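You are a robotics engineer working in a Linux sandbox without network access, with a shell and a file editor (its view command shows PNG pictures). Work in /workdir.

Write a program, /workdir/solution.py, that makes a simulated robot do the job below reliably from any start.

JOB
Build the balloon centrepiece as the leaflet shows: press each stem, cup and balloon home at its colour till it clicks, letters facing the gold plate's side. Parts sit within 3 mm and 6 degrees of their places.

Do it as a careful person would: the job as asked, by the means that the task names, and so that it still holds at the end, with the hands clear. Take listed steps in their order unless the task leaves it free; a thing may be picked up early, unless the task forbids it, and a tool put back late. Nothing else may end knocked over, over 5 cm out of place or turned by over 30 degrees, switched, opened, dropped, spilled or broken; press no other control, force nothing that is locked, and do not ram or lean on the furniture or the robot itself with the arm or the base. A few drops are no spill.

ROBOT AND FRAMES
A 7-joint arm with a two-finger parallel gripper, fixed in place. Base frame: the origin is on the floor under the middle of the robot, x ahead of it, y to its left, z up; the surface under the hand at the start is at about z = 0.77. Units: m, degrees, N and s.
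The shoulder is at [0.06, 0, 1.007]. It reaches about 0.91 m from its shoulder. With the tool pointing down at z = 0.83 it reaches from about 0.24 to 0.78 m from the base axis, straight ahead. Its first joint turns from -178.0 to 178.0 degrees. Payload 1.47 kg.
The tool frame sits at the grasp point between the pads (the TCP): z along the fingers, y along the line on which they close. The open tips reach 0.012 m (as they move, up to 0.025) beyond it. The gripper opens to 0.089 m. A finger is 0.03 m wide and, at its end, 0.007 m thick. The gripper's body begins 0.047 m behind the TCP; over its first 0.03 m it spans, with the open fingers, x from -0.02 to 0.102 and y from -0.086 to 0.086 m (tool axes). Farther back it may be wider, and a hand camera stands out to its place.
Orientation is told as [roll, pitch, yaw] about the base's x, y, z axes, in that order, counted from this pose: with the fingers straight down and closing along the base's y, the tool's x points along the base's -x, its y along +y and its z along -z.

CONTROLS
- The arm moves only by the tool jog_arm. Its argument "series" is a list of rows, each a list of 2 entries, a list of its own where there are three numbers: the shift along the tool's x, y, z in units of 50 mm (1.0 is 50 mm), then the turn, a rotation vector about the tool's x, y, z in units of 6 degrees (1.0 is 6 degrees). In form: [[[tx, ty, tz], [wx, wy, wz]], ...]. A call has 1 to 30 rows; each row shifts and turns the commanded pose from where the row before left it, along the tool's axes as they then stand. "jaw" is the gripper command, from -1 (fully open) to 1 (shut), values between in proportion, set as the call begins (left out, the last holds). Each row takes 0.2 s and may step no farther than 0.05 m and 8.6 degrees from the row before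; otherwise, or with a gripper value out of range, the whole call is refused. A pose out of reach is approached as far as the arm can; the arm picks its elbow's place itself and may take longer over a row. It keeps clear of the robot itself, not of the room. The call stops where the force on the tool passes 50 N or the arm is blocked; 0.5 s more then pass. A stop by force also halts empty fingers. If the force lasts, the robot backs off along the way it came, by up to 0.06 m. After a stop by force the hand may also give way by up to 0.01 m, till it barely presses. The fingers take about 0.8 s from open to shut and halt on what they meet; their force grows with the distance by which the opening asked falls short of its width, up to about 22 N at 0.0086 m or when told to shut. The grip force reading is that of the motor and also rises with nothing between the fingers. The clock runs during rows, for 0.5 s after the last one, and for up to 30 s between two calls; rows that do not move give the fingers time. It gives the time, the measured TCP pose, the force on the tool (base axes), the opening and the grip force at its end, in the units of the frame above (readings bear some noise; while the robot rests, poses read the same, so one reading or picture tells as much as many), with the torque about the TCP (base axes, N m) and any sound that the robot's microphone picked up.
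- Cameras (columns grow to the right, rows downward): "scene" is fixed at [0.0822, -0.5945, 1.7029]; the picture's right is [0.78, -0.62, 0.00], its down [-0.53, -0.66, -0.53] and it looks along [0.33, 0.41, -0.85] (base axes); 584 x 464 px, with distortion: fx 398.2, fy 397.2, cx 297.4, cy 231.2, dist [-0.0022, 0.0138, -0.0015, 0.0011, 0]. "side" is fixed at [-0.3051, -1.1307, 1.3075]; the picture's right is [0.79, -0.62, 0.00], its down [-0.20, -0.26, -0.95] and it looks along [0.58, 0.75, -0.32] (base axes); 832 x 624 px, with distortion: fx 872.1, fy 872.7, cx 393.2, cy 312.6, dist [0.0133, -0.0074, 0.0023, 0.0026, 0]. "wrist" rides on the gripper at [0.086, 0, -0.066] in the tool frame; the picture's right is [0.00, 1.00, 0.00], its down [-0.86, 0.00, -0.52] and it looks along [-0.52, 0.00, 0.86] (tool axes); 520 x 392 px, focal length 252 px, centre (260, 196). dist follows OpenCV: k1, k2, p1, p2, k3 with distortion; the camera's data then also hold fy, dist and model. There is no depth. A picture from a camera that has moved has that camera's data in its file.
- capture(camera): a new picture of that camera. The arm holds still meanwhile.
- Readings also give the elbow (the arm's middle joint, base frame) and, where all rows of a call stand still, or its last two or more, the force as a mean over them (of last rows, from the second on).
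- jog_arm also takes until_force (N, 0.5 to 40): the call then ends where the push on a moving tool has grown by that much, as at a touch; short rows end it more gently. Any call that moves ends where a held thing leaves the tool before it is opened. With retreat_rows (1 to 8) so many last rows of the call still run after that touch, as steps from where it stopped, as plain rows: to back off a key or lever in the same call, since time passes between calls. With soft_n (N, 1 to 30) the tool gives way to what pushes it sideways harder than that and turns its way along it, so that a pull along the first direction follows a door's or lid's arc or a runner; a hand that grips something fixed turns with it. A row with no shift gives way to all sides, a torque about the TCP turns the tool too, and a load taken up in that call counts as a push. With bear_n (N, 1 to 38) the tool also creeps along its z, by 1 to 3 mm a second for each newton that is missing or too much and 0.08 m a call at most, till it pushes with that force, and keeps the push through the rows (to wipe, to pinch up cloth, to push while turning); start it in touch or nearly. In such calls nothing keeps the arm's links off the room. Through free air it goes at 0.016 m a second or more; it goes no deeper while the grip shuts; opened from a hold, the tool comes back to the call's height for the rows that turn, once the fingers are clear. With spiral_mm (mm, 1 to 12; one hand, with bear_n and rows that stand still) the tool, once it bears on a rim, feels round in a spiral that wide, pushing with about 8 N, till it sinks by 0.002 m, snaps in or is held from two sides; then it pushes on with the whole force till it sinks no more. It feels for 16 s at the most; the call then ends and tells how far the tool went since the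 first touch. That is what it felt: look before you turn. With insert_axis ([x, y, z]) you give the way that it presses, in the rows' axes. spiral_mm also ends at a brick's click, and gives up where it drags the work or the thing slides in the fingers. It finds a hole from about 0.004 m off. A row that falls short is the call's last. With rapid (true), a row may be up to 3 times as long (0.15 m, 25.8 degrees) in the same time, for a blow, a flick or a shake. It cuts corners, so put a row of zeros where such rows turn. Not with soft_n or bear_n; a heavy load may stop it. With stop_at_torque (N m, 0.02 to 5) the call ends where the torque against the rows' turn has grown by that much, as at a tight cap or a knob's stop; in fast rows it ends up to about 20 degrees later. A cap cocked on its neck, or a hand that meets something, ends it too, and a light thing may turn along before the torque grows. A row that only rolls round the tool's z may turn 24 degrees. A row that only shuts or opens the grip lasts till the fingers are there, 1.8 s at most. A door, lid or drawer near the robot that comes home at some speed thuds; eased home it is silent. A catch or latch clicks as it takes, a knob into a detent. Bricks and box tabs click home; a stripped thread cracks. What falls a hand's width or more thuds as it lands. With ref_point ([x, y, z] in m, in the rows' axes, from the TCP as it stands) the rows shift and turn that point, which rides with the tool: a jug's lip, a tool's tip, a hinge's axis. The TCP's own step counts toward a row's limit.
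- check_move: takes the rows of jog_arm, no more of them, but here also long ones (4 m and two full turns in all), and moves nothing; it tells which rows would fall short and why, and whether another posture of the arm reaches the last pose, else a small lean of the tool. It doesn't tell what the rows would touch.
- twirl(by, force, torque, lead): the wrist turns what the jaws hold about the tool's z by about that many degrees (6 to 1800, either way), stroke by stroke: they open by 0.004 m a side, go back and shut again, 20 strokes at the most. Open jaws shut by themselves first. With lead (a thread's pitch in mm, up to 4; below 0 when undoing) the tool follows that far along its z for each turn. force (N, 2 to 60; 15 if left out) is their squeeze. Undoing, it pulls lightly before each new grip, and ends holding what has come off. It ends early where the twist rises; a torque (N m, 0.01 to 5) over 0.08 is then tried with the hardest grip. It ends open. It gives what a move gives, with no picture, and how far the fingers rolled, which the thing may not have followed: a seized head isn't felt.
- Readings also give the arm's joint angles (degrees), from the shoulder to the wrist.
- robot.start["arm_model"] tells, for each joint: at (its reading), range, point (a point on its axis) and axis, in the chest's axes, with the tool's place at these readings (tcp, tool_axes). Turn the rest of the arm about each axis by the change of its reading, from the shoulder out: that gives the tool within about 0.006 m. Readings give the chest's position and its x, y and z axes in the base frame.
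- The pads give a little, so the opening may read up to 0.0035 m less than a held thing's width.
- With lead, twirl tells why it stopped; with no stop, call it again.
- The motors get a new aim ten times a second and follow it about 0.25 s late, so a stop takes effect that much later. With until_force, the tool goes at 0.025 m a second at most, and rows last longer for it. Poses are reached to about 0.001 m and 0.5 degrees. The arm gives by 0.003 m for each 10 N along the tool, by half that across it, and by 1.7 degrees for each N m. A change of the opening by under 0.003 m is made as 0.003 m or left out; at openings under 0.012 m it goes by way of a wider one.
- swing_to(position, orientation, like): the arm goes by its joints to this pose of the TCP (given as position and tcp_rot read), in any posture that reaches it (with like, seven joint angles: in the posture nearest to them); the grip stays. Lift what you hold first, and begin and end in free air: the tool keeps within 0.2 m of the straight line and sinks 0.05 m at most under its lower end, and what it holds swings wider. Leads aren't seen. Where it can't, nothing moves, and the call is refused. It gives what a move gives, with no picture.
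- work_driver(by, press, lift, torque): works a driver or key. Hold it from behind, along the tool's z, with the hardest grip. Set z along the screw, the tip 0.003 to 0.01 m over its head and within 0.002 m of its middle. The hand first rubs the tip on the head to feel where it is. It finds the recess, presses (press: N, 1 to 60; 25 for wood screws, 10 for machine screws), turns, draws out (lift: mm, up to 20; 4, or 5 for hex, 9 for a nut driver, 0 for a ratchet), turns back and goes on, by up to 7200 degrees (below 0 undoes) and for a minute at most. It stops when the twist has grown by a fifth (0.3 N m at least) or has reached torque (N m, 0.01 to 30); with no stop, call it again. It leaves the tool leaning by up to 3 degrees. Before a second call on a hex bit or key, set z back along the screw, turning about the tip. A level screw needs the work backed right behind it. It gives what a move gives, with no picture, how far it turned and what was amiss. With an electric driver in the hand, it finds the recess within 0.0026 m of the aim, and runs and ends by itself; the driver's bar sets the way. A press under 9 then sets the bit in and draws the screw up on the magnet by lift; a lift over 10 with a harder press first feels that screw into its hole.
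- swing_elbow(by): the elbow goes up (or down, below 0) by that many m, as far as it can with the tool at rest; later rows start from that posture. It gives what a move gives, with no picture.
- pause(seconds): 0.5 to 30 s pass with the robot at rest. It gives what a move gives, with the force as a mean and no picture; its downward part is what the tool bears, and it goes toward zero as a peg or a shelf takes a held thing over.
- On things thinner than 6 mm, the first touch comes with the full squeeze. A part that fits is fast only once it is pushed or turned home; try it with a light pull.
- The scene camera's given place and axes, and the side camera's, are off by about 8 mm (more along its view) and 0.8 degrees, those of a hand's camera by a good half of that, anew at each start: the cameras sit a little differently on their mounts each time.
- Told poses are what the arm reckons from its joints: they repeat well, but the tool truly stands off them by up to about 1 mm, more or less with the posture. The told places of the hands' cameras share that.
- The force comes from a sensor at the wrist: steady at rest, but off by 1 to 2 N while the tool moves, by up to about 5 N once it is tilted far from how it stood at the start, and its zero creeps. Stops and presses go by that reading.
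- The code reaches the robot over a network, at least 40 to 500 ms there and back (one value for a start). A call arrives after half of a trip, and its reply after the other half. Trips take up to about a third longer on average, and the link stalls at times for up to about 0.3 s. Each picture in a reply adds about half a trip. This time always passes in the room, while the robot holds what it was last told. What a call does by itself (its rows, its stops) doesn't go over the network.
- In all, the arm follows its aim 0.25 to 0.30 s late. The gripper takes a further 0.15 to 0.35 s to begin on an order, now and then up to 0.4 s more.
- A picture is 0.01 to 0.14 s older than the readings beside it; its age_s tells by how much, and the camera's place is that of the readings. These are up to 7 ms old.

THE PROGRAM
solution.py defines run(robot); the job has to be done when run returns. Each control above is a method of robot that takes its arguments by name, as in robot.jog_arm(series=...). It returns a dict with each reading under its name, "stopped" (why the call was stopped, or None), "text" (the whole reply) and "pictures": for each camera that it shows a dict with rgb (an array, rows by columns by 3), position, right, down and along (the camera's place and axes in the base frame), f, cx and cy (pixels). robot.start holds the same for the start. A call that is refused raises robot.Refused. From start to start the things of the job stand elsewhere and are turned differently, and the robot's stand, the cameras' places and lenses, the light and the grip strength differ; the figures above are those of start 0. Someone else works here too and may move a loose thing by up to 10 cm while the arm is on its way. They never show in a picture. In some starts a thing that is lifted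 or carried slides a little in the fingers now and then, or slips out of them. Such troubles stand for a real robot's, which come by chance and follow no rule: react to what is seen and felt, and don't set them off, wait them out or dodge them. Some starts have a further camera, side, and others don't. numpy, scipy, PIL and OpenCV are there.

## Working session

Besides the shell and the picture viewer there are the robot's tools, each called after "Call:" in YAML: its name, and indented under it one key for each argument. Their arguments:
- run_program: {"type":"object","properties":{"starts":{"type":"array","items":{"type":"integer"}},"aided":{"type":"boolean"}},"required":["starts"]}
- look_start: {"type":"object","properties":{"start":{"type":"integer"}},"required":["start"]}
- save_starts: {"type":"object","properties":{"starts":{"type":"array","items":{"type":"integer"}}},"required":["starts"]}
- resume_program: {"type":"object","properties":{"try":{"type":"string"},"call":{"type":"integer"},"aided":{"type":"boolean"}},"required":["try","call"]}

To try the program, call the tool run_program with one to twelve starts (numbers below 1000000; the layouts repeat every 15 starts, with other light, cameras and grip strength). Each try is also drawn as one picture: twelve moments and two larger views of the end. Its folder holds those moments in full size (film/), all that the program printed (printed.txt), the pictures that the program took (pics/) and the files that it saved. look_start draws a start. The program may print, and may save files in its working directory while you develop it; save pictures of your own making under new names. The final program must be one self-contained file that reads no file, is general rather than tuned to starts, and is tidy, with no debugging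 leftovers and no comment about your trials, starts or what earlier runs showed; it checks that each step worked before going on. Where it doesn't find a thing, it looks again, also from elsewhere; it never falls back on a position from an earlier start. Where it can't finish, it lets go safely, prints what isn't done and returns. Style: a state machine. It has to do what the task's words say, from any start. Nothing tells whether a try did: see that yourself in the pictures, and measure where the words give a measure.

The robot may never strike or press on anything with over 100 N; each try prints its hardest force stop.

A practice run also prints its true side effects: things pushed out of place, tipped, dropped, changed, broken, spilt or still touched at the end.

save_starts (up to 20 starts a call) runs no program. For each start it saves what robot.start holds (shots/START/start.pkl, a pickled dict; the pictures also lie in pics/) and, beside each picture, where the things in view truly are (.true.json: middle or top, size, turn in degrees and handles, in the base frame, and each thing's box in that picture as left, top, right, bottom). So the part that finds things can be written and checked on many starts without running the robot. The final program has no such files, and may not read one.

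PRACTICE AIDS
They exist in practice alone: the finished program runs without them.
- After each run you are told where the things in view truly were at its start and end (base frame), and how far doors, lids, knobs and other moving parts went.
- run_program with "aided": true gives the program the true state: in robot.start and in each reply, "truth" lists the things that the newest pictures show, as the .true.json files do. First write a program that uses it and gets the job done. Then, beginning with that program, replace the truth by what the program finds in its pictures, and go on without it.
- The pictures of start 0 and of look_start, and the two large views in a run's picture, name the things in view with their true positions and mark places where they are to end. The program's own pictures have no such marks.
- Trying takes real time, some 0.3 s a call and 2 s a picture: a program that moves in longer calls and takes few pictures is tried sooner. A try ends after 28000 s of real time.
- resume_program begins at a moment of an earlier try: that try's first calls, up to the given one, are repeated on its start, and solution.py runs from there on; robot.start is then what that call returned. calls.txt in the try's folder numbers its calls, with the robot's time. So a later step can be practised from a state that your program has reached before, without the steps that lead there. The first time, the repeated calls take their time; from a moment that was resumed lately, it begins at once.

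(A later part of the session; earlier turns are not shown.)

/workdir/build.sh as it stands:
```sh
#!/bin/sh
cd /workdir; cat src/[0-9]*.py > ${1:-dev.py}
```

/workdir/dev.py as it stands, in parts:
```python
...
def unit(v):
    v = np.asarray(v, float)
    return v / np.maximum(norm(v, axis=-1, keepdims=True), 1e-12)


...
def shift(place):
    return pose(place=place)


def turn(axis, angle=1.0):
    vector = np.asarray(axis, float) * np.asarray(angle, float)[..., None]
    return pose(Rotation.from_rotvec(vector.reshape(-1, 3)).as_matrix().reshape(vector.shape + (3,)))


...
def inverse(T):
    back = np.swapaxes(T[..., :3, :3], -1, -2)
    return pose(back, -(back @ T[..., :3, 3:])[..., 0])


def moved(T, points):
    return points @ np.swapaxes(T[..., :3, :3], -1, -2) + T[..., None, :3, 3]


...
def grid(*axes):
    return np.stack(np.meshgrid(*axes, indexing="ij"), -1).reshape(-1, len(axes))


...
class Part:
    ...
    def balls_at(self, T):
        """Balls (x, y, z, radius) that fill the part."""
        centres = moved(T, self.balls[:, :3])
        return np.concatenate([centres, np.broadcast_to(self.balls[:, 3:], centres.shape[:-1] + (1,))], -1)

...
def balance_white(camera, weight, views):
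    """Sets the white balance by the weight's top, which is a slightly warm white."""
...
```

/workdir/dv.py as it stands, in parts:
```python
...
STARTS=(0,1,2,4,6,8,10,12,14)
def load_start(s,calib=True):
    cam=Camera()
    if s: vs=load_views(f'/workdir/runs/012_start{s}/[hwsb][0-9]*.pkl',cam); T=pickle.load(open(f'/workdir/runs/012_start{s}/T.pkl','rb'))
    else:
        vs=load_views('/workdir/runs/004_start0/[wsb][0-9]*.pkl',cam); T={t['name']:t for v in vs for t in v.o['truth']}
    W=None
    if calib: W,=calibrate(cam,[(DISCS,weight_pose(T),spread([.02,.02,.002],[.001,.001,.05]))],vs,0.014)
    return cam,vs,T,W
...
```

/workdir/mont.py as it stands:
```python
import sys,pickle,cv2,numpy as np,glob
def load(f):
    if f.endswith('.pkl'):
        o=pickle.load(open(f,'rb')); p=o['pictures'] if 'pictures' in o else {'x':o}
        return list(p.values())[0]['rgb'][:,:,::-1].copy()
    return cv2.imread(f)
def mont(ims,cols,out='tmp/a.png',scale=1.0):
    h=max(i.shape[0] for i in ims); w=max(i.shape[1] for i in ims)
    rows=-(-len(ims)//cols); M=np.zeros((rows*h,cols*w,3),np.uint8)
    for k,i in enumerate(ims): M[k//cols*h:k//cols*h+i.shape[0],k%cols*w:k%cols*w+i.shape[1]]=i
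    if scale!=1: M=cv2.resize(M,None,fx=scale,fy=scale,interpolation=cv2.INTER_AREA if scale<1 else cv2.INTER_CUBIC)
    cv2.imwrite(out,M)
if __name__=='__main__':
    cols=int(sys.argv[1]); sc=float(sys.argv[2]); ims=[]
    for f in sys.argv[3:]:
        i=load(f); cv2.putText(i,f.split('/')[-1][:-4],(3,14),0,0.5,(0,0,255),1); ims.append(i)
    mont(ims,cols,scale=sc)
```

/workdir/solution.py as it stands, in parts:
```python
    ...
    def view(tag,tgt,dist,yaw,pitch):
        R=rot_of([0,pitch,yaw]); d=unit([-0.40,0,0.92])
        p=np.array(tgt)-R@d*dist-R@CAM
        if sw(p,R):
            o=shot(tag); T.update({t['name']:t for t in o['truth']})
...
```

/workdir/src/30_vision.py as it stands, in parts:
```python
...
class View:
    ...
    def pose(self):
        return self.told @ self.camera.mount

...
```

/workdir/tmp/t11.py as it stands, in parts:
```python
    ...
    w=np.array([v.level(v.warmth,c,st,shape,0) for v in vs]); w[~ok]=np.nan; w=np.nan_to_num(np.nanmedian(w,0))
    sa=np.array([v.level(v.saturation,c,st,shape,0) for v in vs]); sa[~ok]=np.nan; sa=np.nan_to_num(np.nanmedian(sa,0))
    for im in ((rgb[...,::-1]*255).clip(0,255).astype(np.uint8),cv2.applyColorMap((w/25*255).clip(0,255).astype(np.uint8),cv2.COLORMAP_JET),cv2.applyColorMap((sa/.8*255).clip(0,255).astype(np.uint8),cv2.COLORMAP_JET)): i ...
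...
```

View /workdir/tmp/a.png

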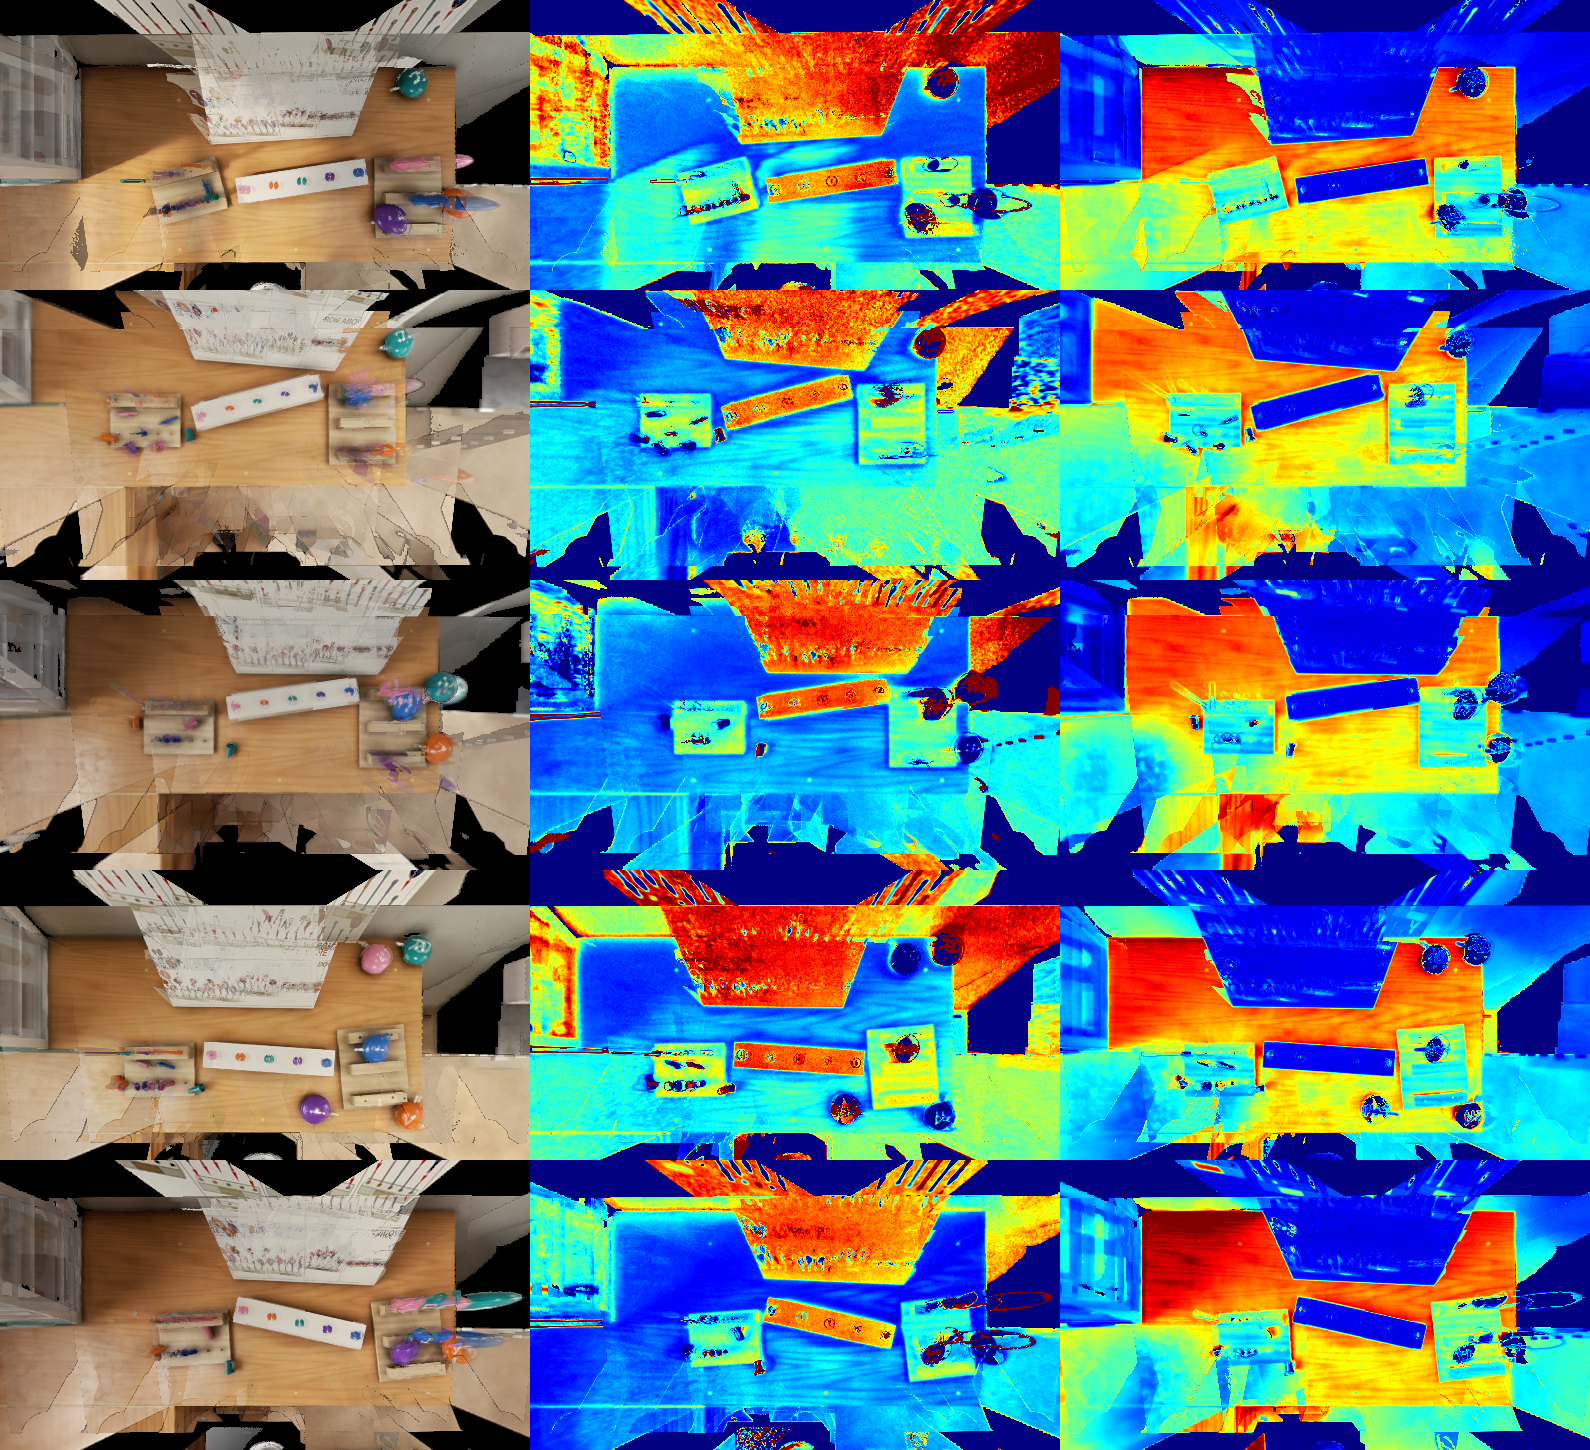

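```bash
cd /workdir; cat > src/35_room.py <<'E'

# ---------------------------------------------------------------------------------------------------
# The table and what stands on it
# ---------------------------------------------------------------------------------------------------

def box(low, high, frame=np.eye(4)):
    low, high = np.array(low, float), np.array(high, float)
    return frame @ shift((low + high) / 2), np.abs(high - low) / 2


class Boxes:
    def __init__(self, boxes):
        self.boxes = boxes
        into = inverse(np.array([T for T, _ in boxes]))
        self.axes = into[:, :3, :3].transpose(2, 1, 0).reshape(3, -1).astype(np.float32)
        self.origins = into[:, :3, 3].T.astype(np.float32)
        self.halves = np.array([half for _, half in boxes], np.float32).T

    def local(self, points):
        flat = points.reshape(-1, 3).astype(np.float32) @ self.axes
        return flat.reshape(points.shape + (-1,)) + self.origins

    def distance(self, points):
        """The distance from each point to the nearest box (below zero inside it)."""
        beyond = np.abs(self.local(points)) - self.halves
        return np.min(norm(np.maximum(beyond, 0), axis=-2) + np.minimum(beyond.max(-2), 0), -1)

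    def hide(self, eye, points):
        """Whether a box stands between the eye and each point."""
        start = self.local(eye)
        rays = self.local(points + unit(eye - points) * 2 * MM) - start
        rays = np.where(np.abs(rays) < 1e-7, 1e-7, rays)
        a, b = (-self.halves - start) / rays, (self.halves - start) / rays
        return np.any(np.maximum(np.minimum(a, b).max(-2), 0) < np.minimum(np.maximum(a, b).min(-2), 1), -1)


class Map:
    """What the views agree on at the table's level: a hue and a saturation for each cell."""

    STEP = 2.5 * MM
    LOW, SIZE = np.array([0.1, -0.85]), (390, 680)

    def __init__(self, views, height):
        corner = np.r_[self.LOW, height]

        def laid(name, border=0):
            return np.array([view.level(getattr(view, name), corner, self.STEP, self.SIZE, border) for view in views])

        labels, rgb = laid("label", DARK), laid("rgb")
        self.warmth = self.quantile(np.clip(laid("warmth"), 0, 20), labels == OTHER, 0.5)
        self.grey = 1.0 * (self.quantile(laid("saturation"), labels != DARK, 0.7, 1.0) < 0.27)
        self.seen = np.any(labels != DARK, 0)
        lit = ndimage.minimum_filter(labels != DARK, (1, 5, 5))
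        self.edges = [self.quantile(norm(np.roll(rgb, 1, axis) - np.roll(rgb, -1, axis), axis=-1), lit, 0.3, 0.0)
                      for axis in (1, 2)]
        self.places = (self.LOW + grid(*map(np.arange, self.SIZE)) * self.STEP).reshape(self.SIZE + (2,))

    @staticmethod
    def quantile(layers, valid, share, default=np.nan):
        rank = np.rint(share * (valid.sum(0) - 1)).astype(int)
        ranked = np.take_along_axis(np.sort(np.where(valid, layers, np.inf), 0), np.maximum(rank, 0)[None], 0)[0]
        return np.where(np.isfinite(ranked), ranked, default)

    def within(self, frame, half):
        local = (self.places - frame[:2, 3]) @ frame[:2, :2]
        return np.all(np.abs(local) < half[:2], -1)

    def match(self, values, inner, outer, limit, headings):
        """The level pose at which the values at the inner points most exceed those at the outer ones."""
        def scores(candidates):
            frames = turn(UP, candidates[:, 2])[:, :2, :2].swapaxes(1, 2)
            cells = [(candidates[:, None, :2] + points @ frames - self.LOW) / self.STEP for points in (inner, outer)]
            a, b = (cv2.remap(values, at[..., ::-1].astype(np.float32), None, cv2.INTER_LINEAR, borderValue=np.nan)
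                    for at in cells)
            return np.nan_to_num(np.clip((a - b) / limit, -1, 1)).mean(1)

        values = values.astype(np.float32)
        found = []
        for heading in headings:
            candidates = grid(np.arange(0.25, 0.9, 0.006), np.arange(-0.6, 0.6, 0.006), [heading])
            found.append(candidates[scores(candidates).argmax()])
        found = np.array(found)
        best = found[scores(found).argmax()]
        for width in (1, 0.3):
            near = np.linspace(-width, width, 9)
            candidates = best + grid(near * 0.006, near * 0.006, near * 3 * DEG)
            fits = scores(candidates)
            best = candidates[fits > fits.max() - 0.004].mean(0)
        return shift([best[0], best[1], 0]) @ turn(UP, best[2]), fits.max()

    def plate(self, values, half):
        """A rack's plate, which is yellower than the table.  Its y axis points away from the robot."""
        along = np.linspace(-0.92, 0.92, 12)
        rim = np.vstack([grid(along, [-1, 1]), grid([-1, 1], along)])
        outward = np.where(np.abs(rim) == 1, rim, 0) * 4.5 * MM
        return self.match(values, rim * half - outward, rim * half + outward, 7.0, np.arange(-135, -44, 3) * DEG)

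    def board(self, values, half_width):
        """The foot of the leaflet: a white strip with table before it and at both its ends."""
        along = np.linspace(-0.95, 0.95, 20) * half_width
        ends = grid([-1, 1], np.linspace(0.004, 0.016, 5))
        inner = np.vstack([grid(along, [0.005]), ends * [half_width - 0.008, 1]])
        outer = np.vstack([grid(along, [-0.005]), ends * [half_width + 0.018, 1]])
        return self.match(values, inner, outer, 1.0, np.arange(-135, -44, 2) * DEG)

    def line(self, axis, span, low, high):
        """The place, between low and high along an axis, of the clearest edge that runs through a span."""
        places = self.LOW[axis] + np.arange(self.SIZE[axis]) * self.STEP
        strength = np.sum(np.minimum(self.edges[axis], 0.08) * span, 1 - axis) / np.maximum(span.sum(1 - axis), 20)
        return places[np.argmax(strength * (places > low) * (places < high))]


class Room:
    """Boxes for the table, the wall, the weight, the racks, the leaflet and other tall things."""

    def __init__(self, weight):
        self.table = weight[2, 3] - WEIGHT_SIZE[2]
        self.low_things, self.tall_things, self.sockets = [], [], np.zeros((0, 3))
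        self.front = self.back = self.right = self.left = None
        self.place_weight(weight)

    def place_weight(self, weight):
        self.weight = weight
        half = WEIGHT_SIZE / 2
        self.weight_box = box(-half * [1, 1, 2], half * [1, 1, 0], weight)
        self.solid = Boxes([box((-2, -2, 0), (2, 2, self.table)), self.weight_box] + self.low_things + self.tall_things)

    def survey(self, views):
        """Finds the racks, the leaflet, the table's edges and tall things; tells whether all went well."""
        plan, level = Map(views, self.table + 4 * MM), shift(UP * self.table)
        on_weight = plan.within(self.weight, WEIGHT_SIZE / 2 + 0.006)
        warmth = np.where(on_weight, np.nan, plan.warmth)
        balloon_rack, first = plan.plate(warmth, np.array([0.099, 0.119]))
        warmth[plan.within(balloon_rack, np.array([0.099, 0.119]))] = np.nan
        stem_rack, second = plan.plate(warmth, np.array([0.104, 0.079]))
        leaflet, third = plan.board(cv2.blur(np.where(on_weight | ~plan.seen, np.nan, plan.grey), (2, 2)), 0.21)
        self.scores = first, second, third
        balloon_rack, stem_rack, leaflet = level @ balloon_rack, level @ stem_rack, level @ leaflet
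        self.low_things = [box((-0.099, -0.119, 0), (0.099, 0.119, 0.008), balloon_rack),
                           box((-0.104, -0.079, 0), (0.104, 0.079, 0.008), stem_rack),
                           box((-0.1, 0.032, 0), (0.1, 0.068, 0.026), stem_rack)]
        self.low_things += [box((-0.08, y - 0.015, 0), (0.08, y + 0.015, 0.026), balloon_rack) for y in (-0.09, 0, 0.09)]
        self.low_things += [box((x - 0.004, -0.044, 0), (x + 0.004, -0.036, 0.018), stem_rack)
                            for x in np.arange(-2, 3) * 0.04]
        self.racks, self.leaflet = (stem_rack, balloon_rack), leaflet
        corners = np.vstack([moved(T, grid([-1, 1], [-1, 1], [0]) * half) for T, half in self.low_things[:2]])
        x, y = plan.places[..., 0], plan.places[..., 1]
        self.front = plan.line(0, (y > corners[:, 1].min()) & (y < corners[:, 1].max()), 0.15, corners[:, 0].min() - 0.008)
        beside = np.abs(y - leaflet[1, 3])
        self.back = plan.line(0, (beside > 0.27) & (beside < 0.55) & plan.seen, leaflet[0, 3] + 0.16, 1.07)
        self.right = plan.line(1, (x > self.front) & (x < self.back), -0.8, corners[:, 1].min() + 0.004)
        self.left = corners[:, 1].max() + 0.1
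        self.tall_things = [box((-0.212, 0, 0), (0.212, 0.06, 0.305), leaflet @ turn(EX, -28 * DEG)),
                            box((-0.212, 0.1, 0), (0.212, 0.2, 0.15), leaflet),
                            box((self.back - 0.01, -2, 0), (2, 2, 3)), box((0.2, -2, 0), (2, self.right - 0.2, 1.2))]
        grey = (plan.grey > 0) & (x > self.front) & (x < self.back - 0.03) & (y > self.right) & ~on_weight
        blobs, count = ndimage.label(ndimage.minimum_filter(ndimage.maximum_filter(grey, 5), 17))
        for blob in range(1, count + 1):
            places = plan.places[blobs == blob]
            if len(places) > 300 and not np.any(plan.within(leaflet, np.array([0.21, 0.1]))[blobs == blob]):
                low, high = places.min(0) - 0.025, places.max(0) + 0.1
                self.tall_things.append(box((*low, 0), (*high, self.table + 0.5)))
        self.place_weight(self.weight)
        return min(self.scores) > 0.3

    def is_free(self, points):
        """Whether a loose part's colour could truly be at these points, unlike a disc's or a printed one."""
        return Boxes([self.weight_box] + self.tall_things[:2]).distance(points) > 5 * MM

    def can_hold(self, part, T):
        """Whether a loose part could be resting at this pose."""
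        balls = part.balls_at(T)
        middle = moved(T, part.middle[None])
        return self.is_free(middle)[0] and -0.008 < np.min(balls[:, 2] - balls[:, 3]) - self.table < 0.06

E
./build.sh; cat > tmp/t12.py <<'E'
import sys; sys.path.insert(0,'/workdir'); sys.path.insert(0,'/workdir/tmp')
from t9 import *
from mont import mont
ims=[]
for s in STARTS[1:]:
    cam,vs,T,W=load_start(s); balance_white(cam,W,vs); t0=time.time()
    use=[v for v in vs if v.name[0] in sys.argv[1]]
    room=Room(W); room.survey(use); dt=time.time()-t0
    t=T['purple balloon stem']; ps=moved(inverse(room.racks[0]),np.array([t['centre']]))[0]*1e3; yaw=lambda T:np.degrees(np.arctan2(T[1,0],T[0,0]))
    ups=[(moved(inverse(room.racks[1]),np.array([x['centre']]))[0][:2]*1e3).round(0).tolist()+[round(yaw(room.racks[1])-x['yaw'],1)] for n,x in T.items() if 'foil' in n and x['tilt']==0]
    print(s,'%.1fs'%dt,np.array(room.scores),'edges',np.array([room.front,room.back,room.right]),'stem',ps[:2],round(yaw(room.racks[0])-t['yaw'],1),ups,len(room.tall_things))
    shape=(330,560); c=np.array([.1,-.85,.772]); st=.003
    L=np.array([v.level(v.label,c,st,shape,DARK) for v in use]); rgb=np.array([v.level(v.rgb,c,st,shape,0) for v in use]); im=np.stack([Map.quantile(rgb[...,k],L!=DARK,.5,0) for k in (2,1,0)],-1); im=(im*255).clip(0,255).astype(np.uint8).copy()
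    for B,h in room.solid.boxes[1:]+[box((room.front,room.right,0),(room.back,room.left,0))]:
        P=moved(B,np.array([[-1,-1,-1],[1,-1,-1],[1,1,-1],[-1,1,-1]])*h); px=((P[:,:2]-c[:2])/st)[:,::-1]
        cv2.polylines(im,[px.round().astype(np.int32)],True,(0,255,0),1)
    ims.append(im[::-1,::-1])
mont(ims,3)
E
python3 tmp/t12.py hwsb
```

```text
1 4.6s [0.75 0.9  0.  ] edges [ 0.21  0.58 -0.58] stem [-0.33 48.41] -0.5 [[-49.0, 91.0, np.float64(1.6)], [-1.0, -1.0, np.float64(1.6)]] 5
2 4.5s [0.82 0.8  0.  ] edges [ 0.41  0.65 -0.43] stem [ 0.5 50. ] 0.0 [[50.0, -91.0, np.float64(-0.4)], [-50.0, -91.0, np.float64(-0.4)]] 4
4 4.3s [0.7  0.83 0.  ] edges [ 0.36  0.72 -0.58] stem [ 0.37 49.46] 0.2 [[-49.0, 91.0, np.float64(0.2)]] 5
6 4.5s [0.65 0.81 0.  ] edges [ 0.36  0.71 -0.53] stem [-0.18 49.47] 0.2 [[-47.0, 91.0, np.float64(0.7)], [-49.0, -89.0, np.float64(0.7)]] 5
8 4.5s [0.9  0.86 0.3 ] edges [ 0.21  0.8  -0.48] stem [ 0.7  50.37] -0.0 [] 6
10 4.2s [0.77 0.85 0.  ] edges [ 0.26  0.62 -0.58] stem [ 0.55 48.02] -0.2 [[-48.0, 90.0, np.float64(0.5)], [52.0, 89.0, np.float64(0.5)]] 6
12 4.5s [0.67 0.82 0.26] edges [ 0.26  0.84 -0.38] stem [-0.2  48.65] -0.8 [[-49.0, 90.0, np.float64(0.8)], [-1.0, 0.0, np.float64(0.8)]] 6
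14 4.3s [0.65 0.79 0.  ] edges [ 0.31  0.49 -0.43] stem [-0.21 49.05] -0.3 [[-51.0, 91.0, np.float64(-0.5)], [49.0, 92.0, np.float64(-0.5)]] 4
```

View /workdir/tmp/a.png

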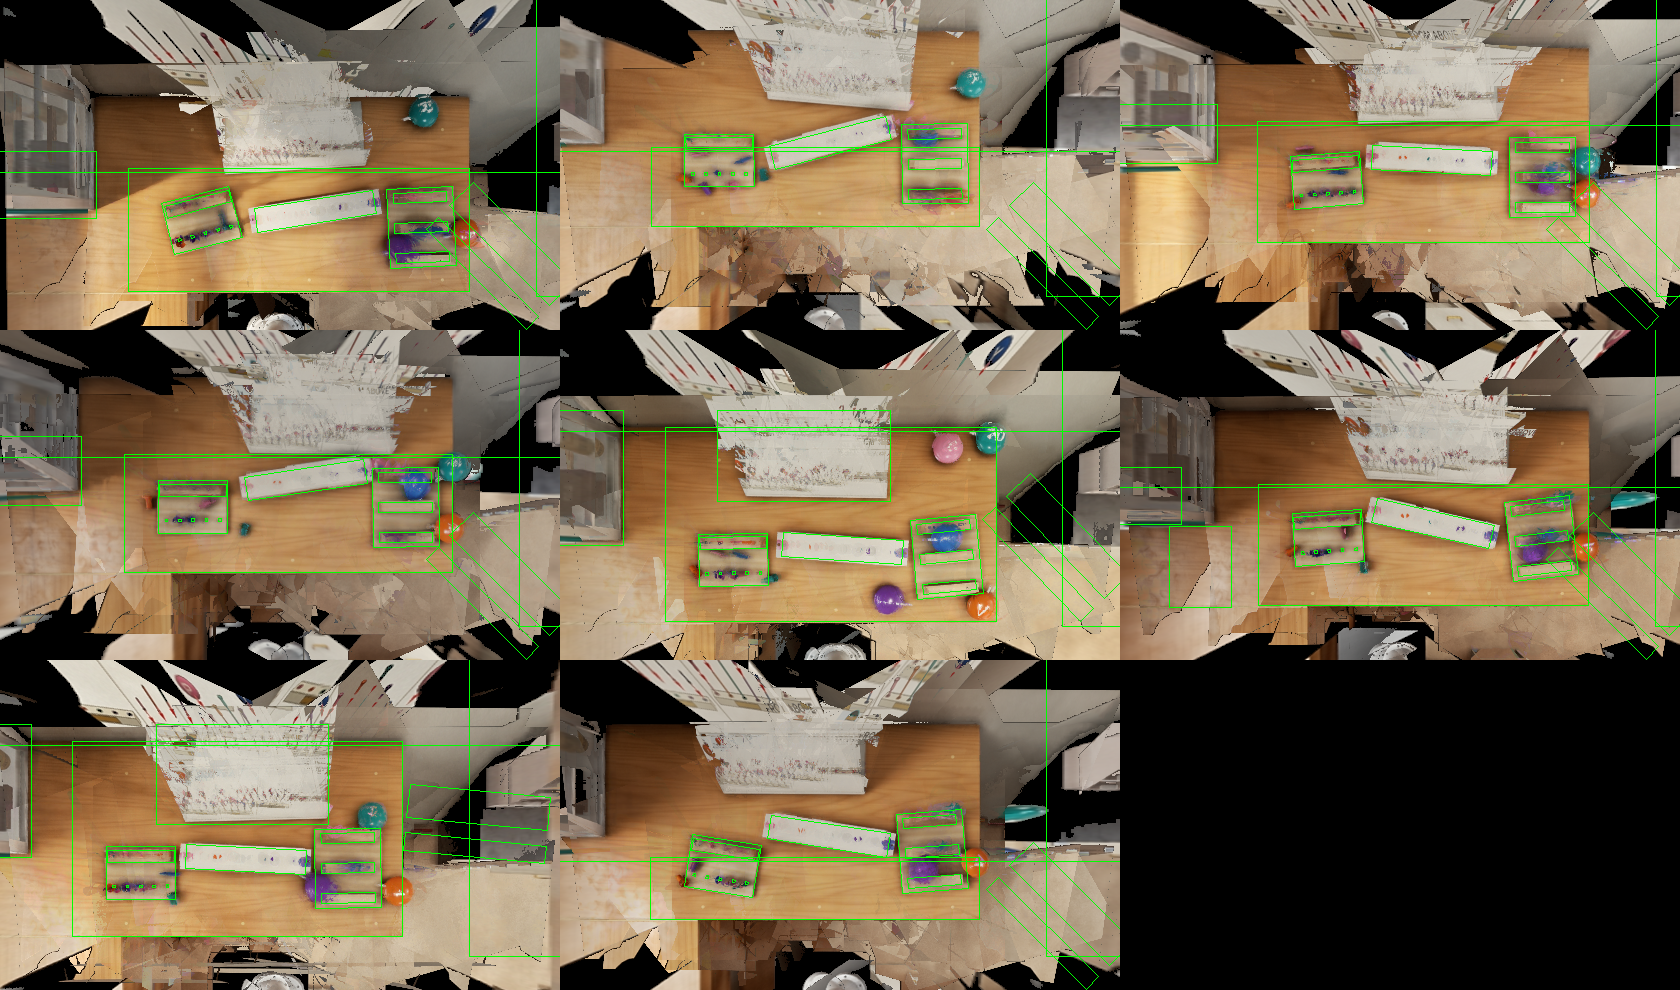

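```bash
cd /workdir; sed -i 's/cv2.blur(np.where(on_weight | ~plan.seen, np.nan, plan.grey), (2, 2))/np.where(on_weight | ~plan.seen, np.nan, cv2.blur(plan.grey, (3, 3)))/' src/35_room.py; ./build.sh; python3 tmp/t12.py h | cut -c1-150; python3 tmp/t12.py hw | cut -c1-150
```

```text
1 5.1s [0.64 0.88 1.  ] edges [ 0.21  0.8  -0.57] stem [-0.07 48.39] -0.7 [[-50.0, 90.0, np.float64(1.3)], [-2.0, -1.0, np.float64(1.3)]] 5
2 4.7s [0.81 0.75 0.99] edges [ 0.41  0.1  -0.85] stem [ 1.68 49.47] 0.3 [[48.0, -92.0, np.float64(0.3)], [-52.0, -91.0, np.float64(0.3)]] 4
4 4.1s [0.67 0.8  1.  ] edges [ 0.36  0.89 -0.57] stem [ 0.09 49.52] 0.1 [[-49.0, 91.0, np.float64(-0.1)]] 5
6 4.2s [0.55 0.75 0.9 ] edges [ 0.36  0.89 -0.53] stem [ 0.66 49.16] 0.1 [[-44.0, 90.0, np.float64(1.3)], [-48.0, -90.0, np.float64(1.3)]] 5
8 4.0s [0.89 0.85 1.  ] edges [ 0.21  0.81 -0.48] stem [ 0.94 49.68] -0.4 [] 5
10 3.9s [0.59 0.75 1.  ] edges [ 0.26  0.84 -0.57] stem [-0.78 47.61] -0.2 [[-47.0, 90.0, np.float64(0.8)], [52.0, 88.0, np.float64(0.8)]] 5
12 4.2s [0.55 0.72 0.99] edges [ 0.26  0.84 -0.38] stem [ 0.52 47.63] 0.5 [[-50.0, 90.0, np.float64(0.8)], [-1.0, 1.0, np.float64(0.8)]] 5
14 4.2s [0.52 0.79 1.  ] edges [ 0.31  0.89 -0.43] stem [-0.64 49.41] -0.5 [[-51.0, 92.0, np.float64(-0.3)], [49.0, 93.0, np.float64(-0.3)]] 5
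1 4.2s [0.71 0.77 1.  ] edges [ 0.21  0.78 -0.57] stem [-0.41 47.58] -1.5 [[-51.0, 91.0, np.float64(1.1)], [-2.0, -0.0, np.float64(1.1)]] 5
2 4.2s [0.79 0.73 1.  ] edges [ 0.41  0.95 -0.43] stem [ 1.64 50.08] 0.3 [[50.0, -90.0, np.float64(-0.0)], [-50.0, -90.0, np.float64(-0.0)]] 5
4 4.1s [0.68 0.77 1.  ] edges [ 0.36  1.02 -0.58] stem [-0.16 49.53] -0.3 [[-48.0, 92.0, np.float64(0.6)]] 5
6 4.1s [0.62 0.79 1.  ] edges [ 0.36  0.98 -0.53] stem [-0.32 50.06] -0.2 [[-47.0, 91.0, np.float64(0.7)], [-49.0, -89.0, np.float64(0.7)]] 6
8 4.2s [0.89 0.83 1.  ] edges [ 0.21  0.8  -0.48] stem [-0.7  49.46] -0.4 [] 6
10 4.2s [0.62 0.76 1.  ] edges [ 0.26  0.97 -0.57] stem [-0.25 48.12] -0.6 [[-45.0, 90.0, np.float64(1.9)], [55.0, 86.0, np.float64(1.9)]] 8
12 4.5s [0.56 0.69 1.  ] edges [ 0.26  0.84 -0.38] stem [-3.11 48.53] -0.5 [[-49.0, 90.0, np.float64(1.4)], [-2.0, -1.0, np.float64(1.4)]] 6
14 4.3s [0.62 0.7  1.  ] edges [ 0.31  0.98 -0.43] stem [ 0.07 50.77] 1.0 [[-51.0, 91.0, np.float64(-0.5)], [49.0, 92.0, np.float64(-0.5)]] 6
```

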